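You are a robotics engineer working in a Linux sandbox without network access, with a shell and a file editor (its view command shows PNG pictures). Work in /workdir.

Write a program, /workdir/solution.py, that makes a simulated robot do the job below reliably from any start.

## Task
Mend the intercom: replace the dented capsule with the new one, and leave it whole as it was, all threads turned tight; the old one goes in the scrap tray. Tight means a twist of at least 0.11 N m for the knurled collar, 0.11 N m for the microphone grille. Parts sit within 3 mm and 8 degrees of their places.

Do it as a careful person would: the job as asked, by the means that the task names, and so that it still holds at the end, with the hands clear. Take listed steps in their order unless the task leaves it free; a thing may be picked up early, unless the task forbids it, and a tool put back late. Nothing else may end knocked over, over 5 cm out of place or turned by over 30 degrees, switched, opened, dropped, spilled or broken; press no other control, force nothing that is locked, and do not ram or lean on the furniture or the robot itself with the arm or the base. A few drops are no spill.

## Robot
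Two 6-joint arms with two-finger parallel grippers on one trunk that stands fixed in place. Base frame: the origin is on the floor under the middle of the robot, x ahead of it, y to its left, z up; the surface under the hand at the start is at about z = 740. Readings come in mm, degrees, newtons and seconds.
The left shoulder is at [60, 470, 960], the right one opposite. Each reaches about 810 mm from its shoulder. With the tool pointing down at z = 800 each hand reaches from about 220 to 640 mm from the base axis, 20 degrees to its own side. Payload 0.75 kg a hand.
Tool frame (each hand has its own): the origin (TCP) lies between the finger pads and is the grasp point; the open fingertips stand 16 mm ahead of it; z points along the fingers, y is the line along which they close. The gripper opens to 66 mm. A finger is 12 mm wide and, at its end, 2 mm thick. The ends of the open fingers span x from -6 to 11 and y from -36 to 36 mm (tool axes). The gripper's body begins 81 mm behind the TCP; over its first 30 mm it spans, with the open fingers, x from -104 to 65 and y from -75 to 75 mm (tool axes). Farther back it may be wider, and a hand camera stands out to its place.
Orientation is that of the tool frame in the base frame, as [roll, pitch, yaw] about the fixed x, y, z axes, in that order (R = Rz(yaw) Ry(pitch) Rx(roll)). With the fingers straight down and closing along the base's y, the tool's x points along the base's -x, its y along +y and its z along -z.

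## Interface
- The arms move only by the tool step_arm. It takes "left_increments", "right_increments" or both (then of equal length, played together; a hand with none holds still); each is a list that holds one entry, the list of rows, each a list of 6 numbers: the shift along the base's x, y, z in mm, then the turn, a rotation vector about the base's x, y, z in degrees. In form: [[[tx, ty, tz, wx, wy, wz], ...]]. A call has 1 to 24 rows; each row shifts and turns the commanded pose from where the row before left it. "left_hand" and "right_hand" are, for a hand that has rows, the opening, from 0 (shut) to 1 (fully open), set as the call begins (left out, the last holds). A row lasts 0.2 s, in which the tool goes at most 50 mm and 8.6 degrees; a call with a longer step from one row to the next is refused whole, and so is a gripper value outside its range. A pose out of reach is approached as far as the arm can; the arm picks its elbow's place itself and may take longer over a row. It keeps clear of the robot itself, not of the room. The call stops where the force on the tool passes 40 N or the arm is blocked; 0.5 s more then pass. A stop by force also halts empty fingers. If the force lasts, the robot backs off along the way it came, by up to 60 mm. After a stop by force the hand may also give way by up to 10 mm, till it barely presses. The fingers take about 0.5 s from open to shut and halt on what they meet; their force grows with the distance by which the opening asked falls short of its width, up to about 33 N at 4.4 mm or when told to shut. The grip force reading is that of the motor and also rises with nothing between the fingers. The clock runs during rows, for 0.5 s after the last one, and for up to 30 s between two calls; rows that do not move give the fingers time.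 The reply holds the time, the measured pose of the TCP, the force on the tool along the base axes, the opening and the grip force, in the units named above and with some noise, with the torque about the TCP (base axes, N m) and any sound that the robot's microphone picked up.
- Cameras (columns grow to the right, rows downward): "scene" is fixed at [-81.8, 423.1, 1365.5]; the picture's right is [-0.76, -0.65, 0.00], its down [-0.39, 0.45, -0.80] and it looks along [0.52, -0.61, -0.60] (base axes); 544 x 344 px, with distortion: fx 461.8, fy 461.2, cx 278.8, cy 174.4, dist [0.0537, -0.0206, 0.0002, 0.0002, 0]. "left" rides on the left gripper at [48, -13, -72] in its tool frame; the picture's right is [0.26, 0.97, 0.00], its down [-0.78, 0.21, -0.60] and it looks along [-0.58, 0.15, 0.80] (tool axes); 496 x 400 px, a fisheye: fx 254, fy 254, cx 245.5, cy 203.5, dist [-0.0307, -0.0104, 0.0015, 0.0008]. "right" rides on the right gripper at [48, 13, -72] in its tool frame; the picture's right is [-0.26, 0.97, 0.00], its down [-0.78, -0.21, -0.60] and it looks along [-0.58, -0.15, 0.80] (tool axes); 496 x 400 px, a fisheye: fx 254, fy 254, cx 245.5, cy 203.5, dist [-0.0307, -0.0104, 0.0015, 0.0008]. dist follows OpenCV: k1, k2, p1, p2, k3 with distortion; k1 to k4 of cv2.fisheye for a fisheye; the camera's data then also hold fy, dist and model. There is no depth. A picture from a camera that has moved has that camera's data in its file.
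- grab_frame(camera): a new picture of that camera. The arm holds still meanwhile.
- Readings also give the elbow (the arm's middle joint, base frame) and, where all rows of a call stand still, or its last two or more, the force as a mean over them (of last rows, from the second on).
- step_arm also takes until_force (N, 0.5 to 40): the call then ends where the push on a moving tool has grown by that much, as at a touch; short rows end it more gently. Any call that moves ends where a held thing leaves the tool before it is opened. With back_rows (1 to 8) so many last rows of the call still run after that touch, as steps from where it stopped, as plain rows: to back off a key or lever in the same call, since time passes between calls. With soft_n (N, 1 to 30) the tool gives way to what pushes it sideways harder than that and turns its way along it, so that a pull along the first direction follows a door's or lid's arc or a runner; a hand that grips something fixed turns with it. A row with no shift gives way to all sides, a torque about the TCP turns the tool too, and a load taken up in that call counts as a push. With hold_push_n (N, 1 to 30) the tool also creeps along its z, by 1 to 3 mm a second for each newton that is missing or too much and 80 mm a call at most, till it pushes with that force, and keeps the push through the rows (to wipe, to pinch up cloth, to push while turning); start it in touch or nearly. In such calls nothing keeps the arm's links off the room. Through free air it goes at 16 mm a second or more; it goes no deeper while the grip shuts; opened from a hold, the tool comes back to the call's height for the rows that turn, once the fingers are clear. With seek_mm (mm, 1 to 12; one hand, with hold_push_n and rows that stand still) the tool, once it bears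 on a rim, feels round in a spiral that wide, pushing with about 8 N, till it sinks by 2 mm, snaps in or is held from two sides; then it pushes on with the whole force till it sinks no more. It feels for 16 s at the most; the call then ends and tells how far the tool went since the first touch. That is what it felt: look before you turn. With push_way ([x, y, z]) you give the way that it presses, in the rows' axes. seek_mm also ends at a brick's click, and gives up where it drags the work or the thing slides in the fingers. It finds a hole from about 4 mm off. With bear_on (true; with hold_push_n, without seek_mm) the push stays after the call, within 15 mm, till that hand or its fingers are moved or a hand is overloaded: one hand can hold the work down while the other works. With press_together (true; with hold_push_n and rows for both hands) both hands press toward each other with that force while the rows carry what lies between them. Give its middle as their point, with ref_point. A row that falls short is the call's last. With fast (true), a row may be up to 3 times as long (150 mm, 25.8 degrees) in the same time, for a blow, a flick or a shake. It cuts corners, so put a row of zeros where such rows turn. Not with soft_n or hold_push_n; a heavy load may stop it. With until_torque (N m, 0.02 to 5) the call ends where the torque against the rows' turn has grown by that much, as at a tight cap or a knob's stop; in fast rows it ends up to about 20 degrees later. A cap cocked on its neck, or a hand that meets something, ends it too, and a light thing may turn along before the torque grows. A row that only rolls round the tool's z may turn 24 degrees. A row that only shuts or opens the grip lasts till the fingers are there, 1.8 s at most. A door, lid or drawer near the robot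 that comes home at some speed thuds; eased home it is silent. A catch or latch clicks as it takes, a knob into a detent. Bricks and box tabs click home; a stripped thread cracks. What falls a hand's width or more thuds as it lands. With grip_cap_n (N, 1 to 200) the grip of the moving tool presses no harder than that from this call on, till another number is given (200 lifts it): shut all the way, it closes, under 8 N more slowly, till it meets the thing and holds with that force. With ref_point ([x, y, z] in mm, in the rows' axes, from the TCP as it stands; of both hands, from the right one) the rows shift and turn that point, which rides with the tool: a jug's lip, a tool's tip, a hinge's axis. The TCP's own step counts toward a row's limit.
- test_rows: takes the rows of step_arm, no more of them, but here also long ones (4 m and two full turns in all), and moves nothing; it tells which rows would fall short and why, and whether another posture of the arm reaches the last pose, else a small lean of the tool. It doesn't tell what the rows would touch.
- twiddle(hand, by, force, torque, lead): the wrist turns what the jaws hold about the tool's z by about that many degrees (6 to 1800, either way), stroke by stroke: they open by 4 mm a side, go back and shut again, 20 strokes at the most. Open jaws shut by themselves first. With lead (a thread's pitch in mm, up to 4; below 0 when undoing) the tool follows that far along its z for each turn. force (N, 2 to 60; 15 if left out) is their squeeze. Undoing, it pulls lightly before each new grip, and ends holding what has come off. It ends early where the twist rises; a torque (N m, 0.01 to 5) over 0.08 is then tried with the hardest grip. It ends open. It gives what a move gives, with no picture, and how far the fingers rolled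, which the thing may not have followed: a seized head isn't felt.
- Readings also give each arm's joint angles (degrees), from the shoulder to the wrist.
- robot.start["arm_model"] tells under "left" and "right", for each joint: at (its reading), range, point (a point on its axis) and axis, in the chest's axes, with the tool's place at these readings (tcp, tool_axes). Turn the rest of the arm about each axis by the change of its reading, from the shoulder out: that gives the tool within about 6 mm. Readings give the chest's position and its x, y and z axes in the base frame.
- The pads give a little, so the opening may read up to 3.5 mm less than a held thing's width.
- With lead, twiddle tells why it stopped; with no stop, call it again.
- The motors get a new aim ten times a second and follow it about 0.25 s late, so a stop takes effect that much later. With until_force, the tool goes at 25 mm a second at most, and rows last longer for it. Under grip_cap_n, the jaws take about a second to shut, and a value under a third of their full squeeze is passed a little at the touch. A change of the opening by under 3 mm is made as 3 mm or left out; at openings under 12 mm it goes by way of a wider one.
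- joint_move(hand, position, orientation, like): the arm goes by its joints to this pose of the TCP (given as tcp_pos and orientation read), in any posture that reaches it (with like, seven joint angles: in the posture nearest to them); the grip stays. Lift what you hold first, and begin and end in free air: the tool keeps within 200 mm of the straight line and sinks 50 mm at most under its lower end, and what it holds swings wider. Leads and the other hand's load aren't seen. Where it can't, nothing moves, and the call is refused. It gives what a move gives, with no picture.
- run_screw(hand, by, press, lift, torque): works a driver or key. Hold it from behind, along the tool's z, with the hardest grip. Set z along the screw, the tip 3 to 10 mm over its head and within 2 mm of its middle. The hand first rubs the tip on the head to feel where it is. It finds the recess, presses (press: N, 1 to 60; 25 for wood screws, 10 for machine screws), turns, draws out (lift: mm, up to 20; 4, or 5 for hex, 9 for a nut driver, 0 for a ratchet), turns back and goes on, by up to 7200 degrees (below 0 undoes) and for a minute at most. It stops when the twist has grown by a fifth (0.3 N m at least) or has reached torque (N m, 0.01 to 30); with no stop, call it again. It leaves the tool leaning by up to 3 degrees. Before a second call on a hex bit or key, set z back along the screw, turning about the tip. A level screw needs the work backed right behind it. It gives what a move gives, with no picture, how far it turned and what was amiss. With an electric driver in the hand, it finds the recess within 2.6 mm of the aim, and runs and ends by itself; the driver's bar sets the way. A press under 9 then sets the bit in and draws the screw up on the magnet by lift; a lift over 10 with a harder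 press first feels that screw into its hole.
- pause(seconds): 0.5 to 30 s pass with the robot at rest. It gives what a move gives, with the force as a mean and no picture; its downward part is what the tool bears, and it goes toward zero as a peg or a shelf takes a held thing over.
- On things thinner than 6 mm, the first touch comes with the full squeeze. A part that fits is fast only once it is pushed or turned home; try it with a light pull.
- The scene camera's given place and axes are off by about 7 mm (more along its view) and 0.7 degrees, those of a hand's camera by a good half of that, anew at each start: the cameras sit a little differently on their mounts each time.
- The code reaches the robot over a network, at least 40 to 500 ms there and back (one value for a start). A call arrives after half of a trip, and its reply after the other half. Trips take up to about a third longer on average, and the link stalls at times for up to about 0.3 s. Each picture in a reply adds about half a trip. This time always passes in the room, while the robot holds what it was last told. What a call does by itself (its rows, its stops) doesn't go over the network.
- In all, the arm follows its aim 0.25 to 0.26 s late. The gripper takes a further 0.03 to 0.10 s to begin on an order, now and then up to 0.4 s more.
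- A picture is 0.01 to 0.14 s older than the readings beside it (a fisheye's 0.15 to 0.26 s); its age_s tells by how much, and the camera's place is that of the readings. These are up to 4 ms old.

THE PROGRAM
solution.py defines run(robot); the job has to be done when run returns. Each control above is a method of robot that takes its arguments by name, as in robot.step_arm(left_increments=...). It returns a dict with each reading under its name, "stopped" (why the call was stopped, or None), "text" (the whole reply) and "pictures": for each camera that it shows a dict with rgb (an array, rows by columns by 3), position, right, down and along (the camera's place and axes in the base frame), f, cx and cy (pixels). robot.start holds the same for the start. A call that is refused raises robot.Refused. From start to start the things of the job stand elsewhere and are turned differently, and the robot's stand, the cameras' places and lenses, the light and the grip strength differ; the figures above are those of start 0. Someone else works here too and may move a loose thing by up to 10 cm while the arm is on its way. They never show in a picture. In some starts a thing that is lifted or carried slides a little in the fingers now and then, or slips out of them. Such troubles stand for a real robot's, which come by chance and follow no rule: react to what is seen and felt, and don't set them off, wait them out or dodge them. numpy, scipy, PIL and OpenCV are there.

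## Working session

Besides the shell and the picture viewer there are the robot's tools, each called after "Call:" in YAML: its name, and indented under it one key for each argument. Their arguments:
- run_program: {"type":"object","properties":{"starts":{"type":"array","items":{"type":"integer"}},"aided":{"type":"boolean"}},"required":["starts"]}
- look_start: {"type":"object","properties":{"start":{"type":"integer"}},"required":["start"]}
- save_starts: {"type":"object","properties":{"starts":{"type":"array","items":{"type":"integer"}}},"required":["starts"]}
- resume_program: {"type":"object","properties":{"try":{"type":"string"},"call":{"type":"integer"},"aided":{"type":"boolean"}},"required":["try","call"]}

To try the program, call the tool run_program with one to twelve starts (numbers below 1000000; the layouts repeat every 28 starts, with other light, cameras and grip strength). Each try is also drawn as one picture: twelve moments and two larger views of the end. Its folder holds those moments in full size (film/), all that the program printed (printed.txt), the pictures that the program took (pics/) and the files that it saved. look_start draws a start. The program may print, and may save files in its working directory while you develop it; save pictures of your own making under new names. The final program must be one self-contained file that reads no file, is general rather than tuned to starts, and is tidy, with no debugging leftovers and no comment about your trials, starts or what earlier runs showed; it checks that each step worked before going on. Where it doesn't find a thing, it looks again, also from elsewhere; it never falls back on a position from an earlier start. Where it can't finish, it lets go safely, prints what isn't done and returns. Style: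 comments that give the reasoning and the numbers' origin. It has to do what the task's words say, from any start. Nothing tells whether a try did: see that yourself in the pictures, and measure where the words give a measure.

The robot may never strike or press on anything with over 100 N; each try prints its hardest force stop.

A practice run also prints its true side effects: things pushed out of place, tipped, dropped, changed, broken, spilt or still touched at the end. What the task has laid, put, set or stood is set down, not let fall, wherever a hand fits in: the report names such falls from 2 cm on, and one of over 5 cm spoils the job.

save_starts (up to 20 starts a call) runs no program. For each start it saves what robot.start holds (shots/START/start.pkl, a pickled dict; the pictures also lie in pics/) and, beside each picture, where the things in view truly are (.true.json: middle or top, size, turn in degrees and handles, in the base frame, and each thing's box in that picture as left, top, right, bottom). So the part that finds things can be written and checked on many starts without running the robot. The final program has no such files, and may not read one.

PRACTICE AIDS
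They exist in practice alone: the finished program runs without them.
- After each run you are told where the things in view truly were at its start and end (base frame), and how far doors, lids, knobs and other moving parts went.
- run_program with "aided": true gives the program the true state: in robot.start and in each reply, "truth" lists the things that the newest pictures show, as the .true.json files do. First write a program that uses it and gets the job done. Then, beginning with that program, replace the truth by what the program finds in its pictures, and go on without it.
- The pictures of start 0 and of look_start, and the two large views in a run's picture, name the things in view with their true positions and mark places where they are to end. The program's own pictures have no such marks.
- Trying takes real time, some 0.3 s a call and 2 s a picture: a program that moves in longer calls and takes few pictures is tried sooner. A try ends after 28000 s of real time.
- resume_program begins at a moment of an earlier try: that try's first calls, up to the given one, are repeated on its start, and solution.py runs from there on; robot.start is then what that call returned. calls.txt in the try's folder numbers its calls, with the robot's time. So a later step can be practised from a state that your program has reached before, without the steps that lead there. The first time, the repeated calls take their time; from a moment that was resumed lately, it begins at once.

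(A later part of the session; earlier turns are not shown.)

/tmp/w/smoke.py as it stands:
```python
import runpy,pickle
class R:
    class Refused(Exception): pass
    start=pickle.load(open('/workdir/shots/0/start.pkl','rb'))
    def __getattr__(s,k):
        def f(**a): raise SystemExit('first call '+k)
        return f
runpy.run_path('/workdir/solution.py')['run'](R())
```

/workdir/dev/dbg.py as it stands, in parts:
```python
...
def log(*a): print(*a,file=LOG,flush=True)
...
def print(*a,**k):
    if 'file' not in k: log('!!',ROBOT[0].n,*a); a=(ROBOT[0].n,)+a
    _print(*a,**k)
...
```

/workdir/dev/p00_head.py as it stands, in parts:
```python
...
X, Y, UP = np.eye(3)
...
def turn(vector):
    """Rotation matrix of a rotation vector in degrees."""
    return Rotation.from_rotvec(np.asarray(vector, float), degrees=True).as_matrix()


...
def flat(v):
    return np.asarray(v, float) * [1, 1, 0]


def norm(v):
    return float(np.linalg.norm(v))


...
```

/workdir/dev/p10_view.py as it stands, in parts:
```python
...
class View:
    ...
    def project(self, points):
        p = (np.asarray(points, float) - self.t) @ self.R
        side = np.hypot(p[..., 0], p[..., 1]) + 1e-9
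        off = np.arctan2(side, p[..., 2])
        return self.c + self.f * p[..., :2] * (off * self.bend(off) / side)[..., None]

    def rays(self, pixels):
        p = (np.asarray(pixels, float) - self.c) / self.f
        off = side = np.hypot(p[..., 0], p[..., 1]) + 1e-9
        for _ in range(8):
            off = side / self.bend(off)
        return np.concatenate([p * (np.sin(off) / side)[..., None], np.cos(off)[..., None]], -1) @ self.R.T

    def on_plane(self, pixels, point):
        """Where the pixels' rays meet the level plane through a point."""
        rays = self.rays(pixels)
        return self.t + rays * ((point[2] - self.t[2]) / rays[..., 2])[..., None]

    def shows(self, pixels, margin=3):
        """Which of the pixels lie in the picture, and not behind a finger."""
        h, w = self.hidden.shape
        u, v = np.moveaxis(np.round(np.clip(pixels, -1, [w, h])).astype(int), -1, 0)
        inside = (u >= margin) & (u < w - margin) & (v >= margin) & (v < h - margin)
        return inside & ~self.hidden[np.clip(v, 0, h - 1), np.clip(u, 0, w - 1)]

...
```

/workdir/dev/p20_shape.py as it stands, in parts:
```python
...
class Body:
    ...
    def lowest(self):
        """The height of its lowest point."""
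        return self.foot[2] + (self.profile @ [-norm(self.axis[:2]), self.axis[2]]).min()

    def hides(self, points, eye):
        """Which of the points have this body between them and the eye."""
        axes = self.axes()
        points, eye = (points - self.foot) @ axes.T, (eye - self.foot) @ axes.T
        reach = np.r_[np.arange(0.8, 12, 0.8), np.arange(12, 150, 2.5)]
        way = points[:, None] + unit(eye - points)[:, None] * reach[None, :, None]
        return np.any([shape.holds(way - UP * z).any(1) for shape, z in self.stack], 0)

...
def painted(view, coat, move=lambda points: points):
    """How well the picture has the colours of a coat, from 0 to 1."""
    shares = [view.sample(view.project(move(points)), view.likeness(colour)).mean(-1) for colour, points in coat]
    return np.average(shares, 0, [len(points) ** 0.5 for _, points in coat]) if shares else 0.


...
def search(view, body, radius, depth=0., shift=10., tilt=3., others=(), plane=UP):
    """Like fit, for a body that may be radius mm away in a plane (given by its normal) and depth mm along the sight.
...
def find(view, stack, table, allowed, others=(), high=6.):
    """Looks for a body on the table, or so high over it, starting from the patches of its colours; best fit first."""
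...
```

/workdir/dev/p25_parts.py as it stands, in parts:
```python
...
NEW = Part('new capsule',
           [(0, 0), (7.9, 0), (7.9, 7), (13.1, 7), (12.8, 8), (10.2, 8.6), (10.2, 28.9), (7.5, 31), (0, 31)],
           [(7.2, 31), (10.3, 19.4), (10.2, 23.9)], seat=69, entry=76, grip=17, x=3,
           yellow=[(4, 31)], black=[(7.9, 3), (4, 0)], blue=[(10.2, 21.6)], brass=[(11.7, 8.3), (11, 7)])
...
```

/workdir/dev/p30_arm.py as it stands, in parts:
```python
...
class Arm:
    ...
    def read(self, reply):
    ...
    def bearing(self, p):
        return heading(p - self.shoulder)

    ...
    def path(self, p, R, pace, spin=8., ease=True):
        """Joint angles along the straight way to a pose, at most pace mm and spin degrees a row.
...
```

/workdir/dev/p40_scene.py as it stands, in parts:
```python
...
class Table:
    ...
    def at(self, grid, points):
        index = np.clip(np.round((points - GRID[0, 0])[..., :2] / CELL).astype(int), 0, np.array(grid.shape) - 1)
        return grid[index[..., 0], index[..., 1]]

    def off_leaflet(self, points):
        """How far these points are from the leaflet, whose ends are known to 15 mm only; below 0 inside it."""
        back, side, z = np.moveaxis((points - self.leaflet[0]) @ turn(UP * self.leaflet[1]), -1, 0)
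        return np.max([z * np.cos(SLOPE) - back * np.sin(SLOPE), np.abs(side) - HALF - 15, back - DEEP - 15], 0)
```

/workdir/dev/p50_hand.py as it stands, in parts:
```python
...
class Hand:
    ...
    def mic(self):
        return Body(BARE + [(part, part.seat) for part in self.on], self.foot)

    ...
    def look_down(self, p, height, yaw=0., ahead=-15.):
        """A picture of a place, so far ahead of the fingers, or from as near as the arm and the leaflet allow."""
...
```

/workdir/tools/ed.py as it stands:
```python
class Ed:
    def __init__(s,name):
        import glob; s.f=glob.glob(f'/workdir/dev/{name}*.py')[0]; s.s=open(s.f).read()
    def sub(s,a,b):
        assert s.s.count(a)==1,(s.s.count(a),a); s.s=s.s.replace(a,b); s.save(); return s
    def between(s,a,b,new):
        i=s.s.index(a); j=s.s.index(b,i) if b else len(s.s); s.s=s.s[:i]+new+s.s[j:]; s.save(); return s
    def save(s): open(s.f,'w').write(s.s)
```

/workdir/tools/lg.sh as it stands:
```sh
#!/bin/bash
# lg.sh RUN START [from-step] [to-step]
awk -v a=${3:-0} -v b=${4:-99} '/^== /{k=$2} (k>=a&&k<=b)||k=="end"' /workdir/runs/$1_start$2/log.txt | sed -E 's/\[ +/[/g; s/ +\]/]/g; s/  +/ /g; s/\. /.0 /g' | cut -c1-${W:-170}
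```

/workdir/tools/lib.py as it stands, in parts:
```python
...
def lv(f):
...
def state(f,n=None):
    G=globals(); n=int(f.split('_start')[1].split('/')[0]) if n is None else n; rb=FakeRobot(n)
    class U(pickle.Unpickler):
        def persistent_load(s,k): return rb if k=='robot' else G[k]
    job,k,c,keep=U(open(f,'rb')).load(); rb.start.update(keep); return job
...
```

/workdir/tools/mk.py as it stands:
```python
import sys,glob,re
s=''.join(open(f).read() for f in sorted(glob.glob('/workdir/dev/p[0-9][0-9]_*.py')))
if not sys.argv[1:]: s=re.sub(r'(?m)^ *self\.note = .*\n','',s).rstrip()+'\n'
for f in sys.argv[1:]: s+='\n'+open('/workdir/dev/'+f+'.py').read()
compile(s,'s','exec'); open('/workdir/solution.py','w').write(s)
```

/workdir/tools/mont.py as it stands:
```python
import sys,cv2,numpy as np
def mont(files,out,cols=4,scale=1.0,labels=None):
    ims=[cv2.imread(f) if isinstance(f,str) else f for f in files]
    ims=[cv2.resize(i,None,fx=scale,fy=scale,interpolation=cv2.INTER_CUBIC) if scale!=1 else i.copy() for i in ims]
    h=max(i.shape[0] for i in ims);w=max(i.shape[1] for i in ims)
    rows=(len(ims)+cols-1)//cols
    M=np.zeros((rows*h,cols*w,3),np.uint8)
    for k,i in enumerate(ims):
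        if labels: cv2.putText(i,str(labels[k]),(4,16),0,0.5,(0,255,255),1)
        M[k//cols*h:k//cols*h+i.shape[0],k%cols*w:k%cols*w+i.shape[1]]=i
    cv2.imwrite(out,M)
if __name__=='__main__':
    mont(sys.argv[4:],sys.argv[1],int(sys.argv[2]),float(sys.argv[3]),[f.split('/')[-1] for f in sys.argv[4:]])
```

View /workdir/pics/m1.png

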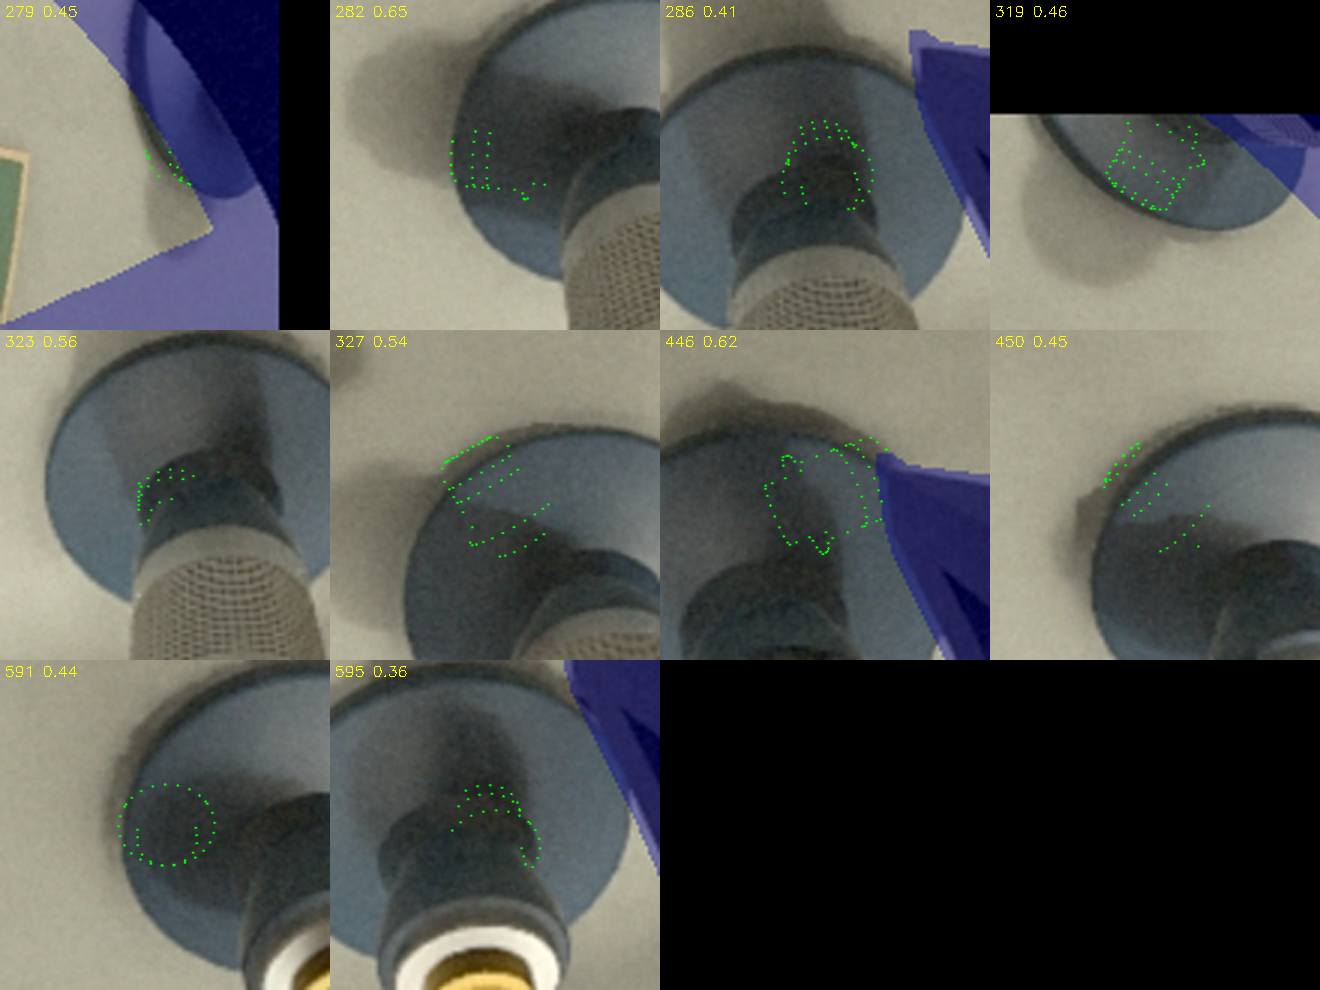

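```bash
cd /workdir; cat > tools/t22.py <<'E'
import sys; sys.path.insert(0,'/workdir/tools')
from lib import *
d='/workdir/runs/078_start237/'
job=state(glob.glob(d+'step2_*.pkl')[0],13)
ns=sorted(int(os.path.basename(f)[:-5]) for f in glob.glob(d+'*.view')); ims=[];labs=[]
true=np.array([521,-484,755.])
for n in [n for n in ns if 256<n<=319 or 633<n<=664]:
    v=lv(d+str(n)); mic=job.mic(); px=v.project(true)
    f=find(v,NEW,job.table.z,lambda p:job.table.at(job.table.mat,p) and job.table.off_leaflet(p)>-5 and norm(flat(p-job.foot))>35,[mic],20.)
    print(n,v.tool[1].round(),'true at',px.round(),v.shows(px),'steep',v.rays(px)[2].round(2),[(b.middle.round().tolist(),round(b.match,2)) for b in f[:2]])
E
python3 tools/t22.py
```

```text
258 [ 398. -373.  898.] true at [231.  47.] True steep -0.81 [([527.0, -500.0, 756.0], 0.75), ([251.0, -175.0, 745.0], 0.49)]
263 [350. -83. 949.] true at [-9. 71.] False steep -0.55 [([363.0, -131.0, 743.0], np.float64(0.62)), ([365.0, -130.0, 742.0], np.float64(0.58))]
265 [349. -84. 879.] true at [-38.  85.] False steep -0.44 [([368.0, -121.0, 759.0], 0.6), ([364.0, -120.0, 767.0], 0.57)]
270 [ 364. -402.  846.] true at [176. 262.] True steep -0.62 [([529.0, -484.0, 750.0], 0.67), ([559.0, -496.0, 755.0], 0.31)]
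274 [ 403. -438.  849.] true at [102. 149.] True steep -0.77 [([522.0, -482.0, 755.0], 0.78), ([524.0, -482.0, 753.0], 0.78)]
279 [ 431. -386.  906.] true at [162. 180.] False steep -0.8 [([376.0, -122.0, 749.0], 0.45), ([373.0, -144.0, 759.0], 0.33)]
282 [ 390. -169.  873.] true at [ 130. -143.] False steep -0.57 [([471.0, 98.0, 747.0], 0.34), ([477.0, 88.0, 758.0], 0.33)]
286 [ 427. -104.  874.] true at [498. -25.] False steep -0.49 [([462.0, 228.0, 756.0], 0.55), ([473.0, 225.0, 757.0], 0.45)]
293 [350. -86. 949.] true at [-7. 71.] False steep -0.55 [([365.0, -129.0, 743.0], np.float64(0.72)), ([371.0, -124.0, 743.0], np.float64(0.69))]
296 [334. -83. 880.] true at [ 134. -175.] False steep -0.47 [([375.0, -116.0, 745.0], 0.65), ([377.0, -116.0, 760.0], 0.47)]
301 [ 424. -107.  872.] true at [496. -29.] False steep -0.49 [([375.0, -131.0, 760.0], 0.51), ([362.0, -131.0, 748.0], 0.5)]
305 [ 394. -143.  874.] true at [ 148. -158.] False steep -0.54 [([477.0, 100.0, 748.0], 0.44), ([478.0, 104.0, 745.0], 0.38)]
310 [386. -84. 904.] true at [-23.  75.] False steep -0.49 [([370.0, -129.0, 751.0], 0.43), ([367.0, -132.0, 754.0], 0.42)]
313 [421. -46. 902.] true at [-28.  50.] False steep -0.47 [([516.0, 124.0, 759.0], 0.19), ([515.0, 126.0, 758.0], 0.18)]
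316 [ 322. -162.  905.] true at [ -5. 125.] False steep -0.53 [([603.0, -98.0, 756.0], 0.34), ([464.0, 86.0, 758.0], 0.3)]
319 [ 505. -185.  904.] true at [14. 76.] False steep -0.62 [([380.0, -106.0, 769.0], 0.46), ([381.0, -105.0, 760.0], 0.37)]
637 [ 433. -112.  850.] true at [509. -24.] False steep -0.45 [([387.0, -341.0, 747.0], 0.55), ([473.0, -151.0, 779.0], np.float64(0.43))]
641 [ 398. -149.  851.] true at [ 140. -167.] False steep -0.5 [([345.0, -142.0, 740.0], np.float64(0.59)), ([468.0, -160.0, 763.0], 0.44)]
646 [393. -91. 907.] true at [-20.  73.] False steep -0.5 [([464.0, -156.0, 763.0], 0.45), ([471.0, -158.0, 757.0], 0.39)]
649 [425. -53. 901.] true at [-28.  51.] False steep -0.47 [([460.0, -147.0, 779.0], np.float64(0.44)), ([466.0, -150.0, 768.0], 0.29)]
652 [ 325. -168.  905.] true at [ -3. 130.] False steep -0.53 [([459.0, -156.0, 762.0], 0.42), ([473.0, -149.0, 747.0], np.float64(0.41))]
655 [ 508. -194.  903.] true at [18. 76.] False steep -0.63 [([469.0, -165.0, 784.0], np.float64(0.39)), ([388.0, -123.0, 767.0], 0.35)]
658 [276.  11. 904.] true at [-44.  35.] False steep -0.4 [([459.0, -148.0, 765.0], 0.48), ([485.0, -158.0, 743.0], np.float64(0.48))]
661 [ 430. -285.  905.] true at [ 70. 153.] True steep -0.7 [([529.0, -489.0, 751.0], 0.73), ([340.0, -269.0, 775.0], np.float64(0.33))]
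664 [ 480. -489.  850.] true at [267. 158.] True steep -0.89 [([523.0, -484.0, 751.0], 0.76), ([523.0, -484.0, 751.0], 0.76)]
```

```bash
cd /workdir; python3 - <<'E'
import sys; sys.path.insert(0,'tools')
from ed import Ed
e=Ed('p20')
e.sub("""    for body in found:
        gap = body.lowest() - table
""","""    for body in found:
        # The stand is blue, and black in its own shade, so in front of it these two colours tell nothing.
        behind = view.on_plane(view.project([body.middle]), UP * table)
        if any(other.hides(behind, view.t)[0] for other in others):
            coat = [patch for patch in body.coat(view, others) if patch[0] not in ('blue', 'black')]
            body.match = float(np.sqrt(body.support * painted(view, coat)))
        gap = body.lowest() - table
""")
e=Ed('p50')
e.sub("""            view = self.look_down(near + turn(UP * self.arm.bearing(near))[:, :2] @ offset, 165)
""","""            yaw = (0, 60, -60)[self.tries % 3]      # the fingers then hide other places
            view = self.look_down(near + turn(UP * self.arm.bearing(near))[:, :2] @ offset, 165, yaw)
""")
E
python3 tools/t21.py | cut -c1-90; cat > tools/t23.py <<'E'
import sys,re,glob,pickle,numpy as np
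for f in sorted(glob.glob('/workdir/runs/0[67]*/log.txt')):
    L=open(f).read(); m=re.search(r'interco (-?\d+) (-?\d+) 778',L)
    if not m: continue
    mic=np.array([float(m[1]),float(m[2])])
    for l in L.split('\n'):
        if ' inspect ' in l or ' located ' in l:
            t=re.search(r'\[(.{7}) (-?\d+) (-?\d+) (-?\d+) y',l)
            if t and np.hypot(*(np.array([float(t[2]),float(t[3])])-mic))<85: print(f.split('/')[3],re.sub(' +',' ',l)[:150],mic)
E
python3 tools/t23.py | head -20
```

```text
279 [ 372.7  -144.01  759.37] [ 0.57  0.81 -0.14] 0.47 0.0 [('black', 11, 0.51), ('blue', 
282 [ 376.24 -100.61  764.74] [ 0.92  0.36 -0.14] 0.38 0.0 [('black', 7, 0.99), ('blue', 7
286 [ 352.57 -114.42  750.31] [-0.  0.  1.] 0.45 0.0 [('yellow', 12, 0.0), ('blue', 5, 0.5
319 [366.5  -74.74 759.07] [ 0.48  0.87 -0.14] 0.25 0.0 [('black', 16, 0.5), ('blue', 7, 0
323 [ 365.87 -137.47  756.11] [-0.  0.  1.] 0.31 0.0 [('yellow', 16, 0.0), ('blue', 5, 0.9
327 [ 371.53 -129.    748.84] [ 0.61 -0.78 -0.15] 0.48 0.0 [('black', 6, 0.83), ('blue', 7
446 [ 372.34 -128.09  746.12] [ 0.67 -0.73 -0.14] 0.61 0.0 [('black', 4, 0.98), ('blue', 5
450 [ 371.66 -124.89  744.33] [ 0.77 -0.62 -0.14] 0.45 0.0 [('blue', 5, 0.92), ('brass', 5
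591 [315.29 -52.15 755.02] [0. 0. 1.] 0.0 0.0 [] 0 96
595 [ 370.03 -120.58  761.52] [0. 0. 1.] 0.35 0.0 [('yellow', 16, 0.0), ('blue', 6, 0.77),
065_start18  3697 inspect dented+shock [ 459. -226.1 754.8] -> [ 415.6 -229.6 747.3] tilt 102 gap -5 0.75 [dented 419 -230 752 y153 t100] [ 352. -200.]
065_start18  3731 inspect dented+shock [ 415.6 -229.6 747.3] -> [ 417.6 -229.9 749.1] tilt 103 gap -3 0.74 [dented 419 -230 752 y153 t100] [ 352. -200.]
065_start18  3765 inspect dented+shock [ 417.6 -229.9 749.1] -> [ 417.7 -230. 749.3] tilt 103 gap -3 0.74 [dented 419 -230 752 y153 t100] [ 352. -200.]
065_start18  3799 inspect dented+shock [ 417.7 -230. 749.3] -> [ 417.1 -229.6 748.1] tilt 103 gap -5 0.73 [dented 419 -230 752 y153 t100] [ 352. -200.]
065_start18  3833 inspect dented+shock [ 417.1 -229.6 748.1] -> [ 417.6 -230. 749.2] tilt 103 gap -3 0.73 [dented 419 -230 752 y153 t100] [ 352. -200.]
065_start18  3867 inspect dented+shock [ 417.6 -230. 749.2] -> [ 418.1 -230.2 750.2] tilt 103 gap -2 0.71 [dented 419 -230 752 y153 t100] [ 352. -200.]
065_start18  3901 inspect dented+shock [ 418.1 -230.2 750.2] -> [ 417.8 -230.3 749.5] tilt 103 gap -3 0.73 [dented 419 -230 752 y153 t100] [ 352. -200.]
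065_start18  3935 inspect dented+shock [ 417.8 -230.3 749.5] -> [ 417.6 -230. 748.9] tilt 103 gap -4 0.74 [dented 419 -230 752 y153 t100] [ 352. -200.]
```

```bash
cd /workdir; W=150 tools/lg.sh 078 234 8 8 | grep -vE " see mic" | cut -c1-150 | head -52
```

```text
== 8 put on the shock ring call 305 t 460 [interco 428 -142 778 y-137 t0]
 choose of 84 cost 0+1 [352.7 -302.3 766.] yaw 30 lean 0 side 0
 312 see dented+shock [348.5 -305.0 740.1] d [-0.8 -0.7 0.6] tilt [-0.0 0.] 0.77 0.82
 316 see dented+shock [348.8 -304.4 739.8] d [0.4 0.6 -0.3] tilt [-0.0 -0.] 0.66 0.75
 322 see dented+shock [348.9 -304.5 740.] d [0.1 -0.1 0.2] tilt [-0.1 -0.] 0.68 0.77
 325 shut shock [3.5 0.0 17.3] w 25.5 p [353.0 -302.2 766.2] q [0.0 34.6 1.2]
 327 held shock [4.1 -0.0 16.9] -0.2 w 25.5 <[0.6 -0.0 -0.4] -0 0.91 0.91> <[0.7 -0.1 -0.6] 1 0.95 0.93> [shock r 350 -302 783 y-147 t0]
 331 held shock [4.5 -0.0 18.5] -0.2 w 25.2 <[0.4 -0.1 1.5] -0 0.94 0.89> <[0.7 -0.0 0.9] 2 0.98 0.93> [shock r 430 -141 864 y-137 t0]
 338 held shock [4.3 -0.0 18.7] -0.2 w 25.2 <[-0.2 -0.1 0.2] -0 0.87 0.86> <[0.3 -0.0 -0.6] 2 0.92 0.90> [shock r 430 -142 852 y-137 t0]
 342 held shock [4.1 -0.0 19.] -0.2 w 25.2 <[-0.2 -0.1 0.3] -0 0.86 0.86> <[0.7 0.0 -1.3] 3 0.90 0.89> [shock r 428 -142 845 y-137 t0]
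 346 held shock [4.1 -0.0 19.1] -0.2 w 25.2 <[-0.0 -0.1 0.] -0 0.82 0.83> <[1.0 0.0 -1.9] 3 0.89 0.88> [shock r 429 -141 846 y-137 t0]
 349 feel True 861.8->858.1 of 834.2 -0.1/0 1.3/6 2.2/9 lat [1.4 1.6]
 349 short 21.37
 350 push -5 False [434.4 -139.4 857.5] F [6.3 6.6 7.2]
 351 stirred 15.57
 >> 353 step_arm stopped in row 3 (right hand): the held thing left the tool; the commanded pose is now the measured one
 354 feel True 852.3->849.2 of 834.2 0.0/-1 0.5/-2 lat [-0.3 0.2]
 354 short 12.47
 355 push -5 False [430.7 -142.8 844.4] F [-0.7 -0.1 1.8]
 356 stirred 3.37
 359 feel True 840.1->839.7 of 834.2 1.3/-2 2.6/4 4.0/7 lat [0.4 -0.4]
 359 short 2.97
 360 push -5 False [431.9 -142.8 839.8] F [-5.0 -4.7 8.]
 361 stirred 3.07
 363 feel True 839.8->839.7 of 834.2 1.9/7 3.6/12 lat [0.4 0.1]
 363 short 2.97
 lowered False sag [-0.02, 0.04, -0.13, 0.08, 0.08, -0.01] [0.01, -0.05, -0.16, -0.07, 0.07, -0.04]
!! 366 Trying again, since the shock ring is not where it was.
 373 sit shock ring [0.1 0.0 2.] 0.68 0.74
 378 inspect grille [351.4 -65.1 768.2] -> [350.8 -66.6 767.7] tilt 0 gap -0 0.80 [microph 350 -63 768 y45 t0]
 384 inspect pop fi [319.7 -203.4 750.4] -> [321.5 -203.3 748.8] tilt 0 gap -2 0.92 [pop fil 320 -201 751 y-73 t0]
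 389 inspect knurle [275.7 -123.6 749.4] -> [275.2 -122.4 747.7] tilt 1 gap -2 0.89 [knurled 274 -120 750 y-50 t0]
 394 inspect dented [348.9 -304.5 755.1] -> [351.7 -303.4 750.8] tilt 1 gap -4 0.87 [dented 349 -303 755 y-148 t0]
 398 sit shock ring [0.1 0.0 1.4] 0.76 0.79
== end 891 1209.0 [interco 428 -143 778 y-138 t0] [new cap 428 -143 825 y142 t0] [microph 428 -143 831 y-49 t0] [dented 433 57 759 y-109 t0] [scrap t 
!! 891 done 891 1209
```

```bash
cd /workdir; python3 tools/mk.py; python3 tools/tidy.py; cd /tmp/w; python3 smoke.py; cd /workdir; wc solution.py; diff solution.py final_076.py | head -300; df -h /workdir | tail -1
```

```text
1994 lines; over 120: 0 over 125: []
  1993  13913 105161 solution.py
531,535d530
<         # The stand is blue, and black in its own shade, so in front of it these two colours tell nothing.
<         behind = view.on_plane(view.project([body.middle]), UP * table)
<         if any(other.hides(behind, view.t)[0] for other in others):
<             coat = [patch for patch in body.coat(view, others) if patch[0] not in ('blue', 'black')]
<             body.match = float(np.sqrt(body.support * painted(view, coat)))
769d763
<         back = [*(-50 * R[:, 2]).tolist(), 0, 0, 0]     # from there the hand comes, which may be nearer to the trunk
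771,772c765
<         return all(f' {len(some)} (' not in self.robot.test_rows(**{self.hand + '_increments': [some]})['text']
<                    for some in (rows, rows + [back]))
---
>         return f' {len(rows)} (' not in self.robot.test_rows(**{self.hand + '_increments': [rows]})['text']
1227,1228c1220
<             yaw = (0, 60, -60)[self.tries % 3]      # the fingers then hide other places
<             view = self.look_down(near + turn(UP * self.arm.bearing(near))[:, :2] @ offset, 165, yaw)
---
>             view = self.look_down(near + turn(UP * self.arm.bearing(near))[:, :2] @ offset, 165)
/dev/vda        252G   30G   52G  37% /first call joint_move
```

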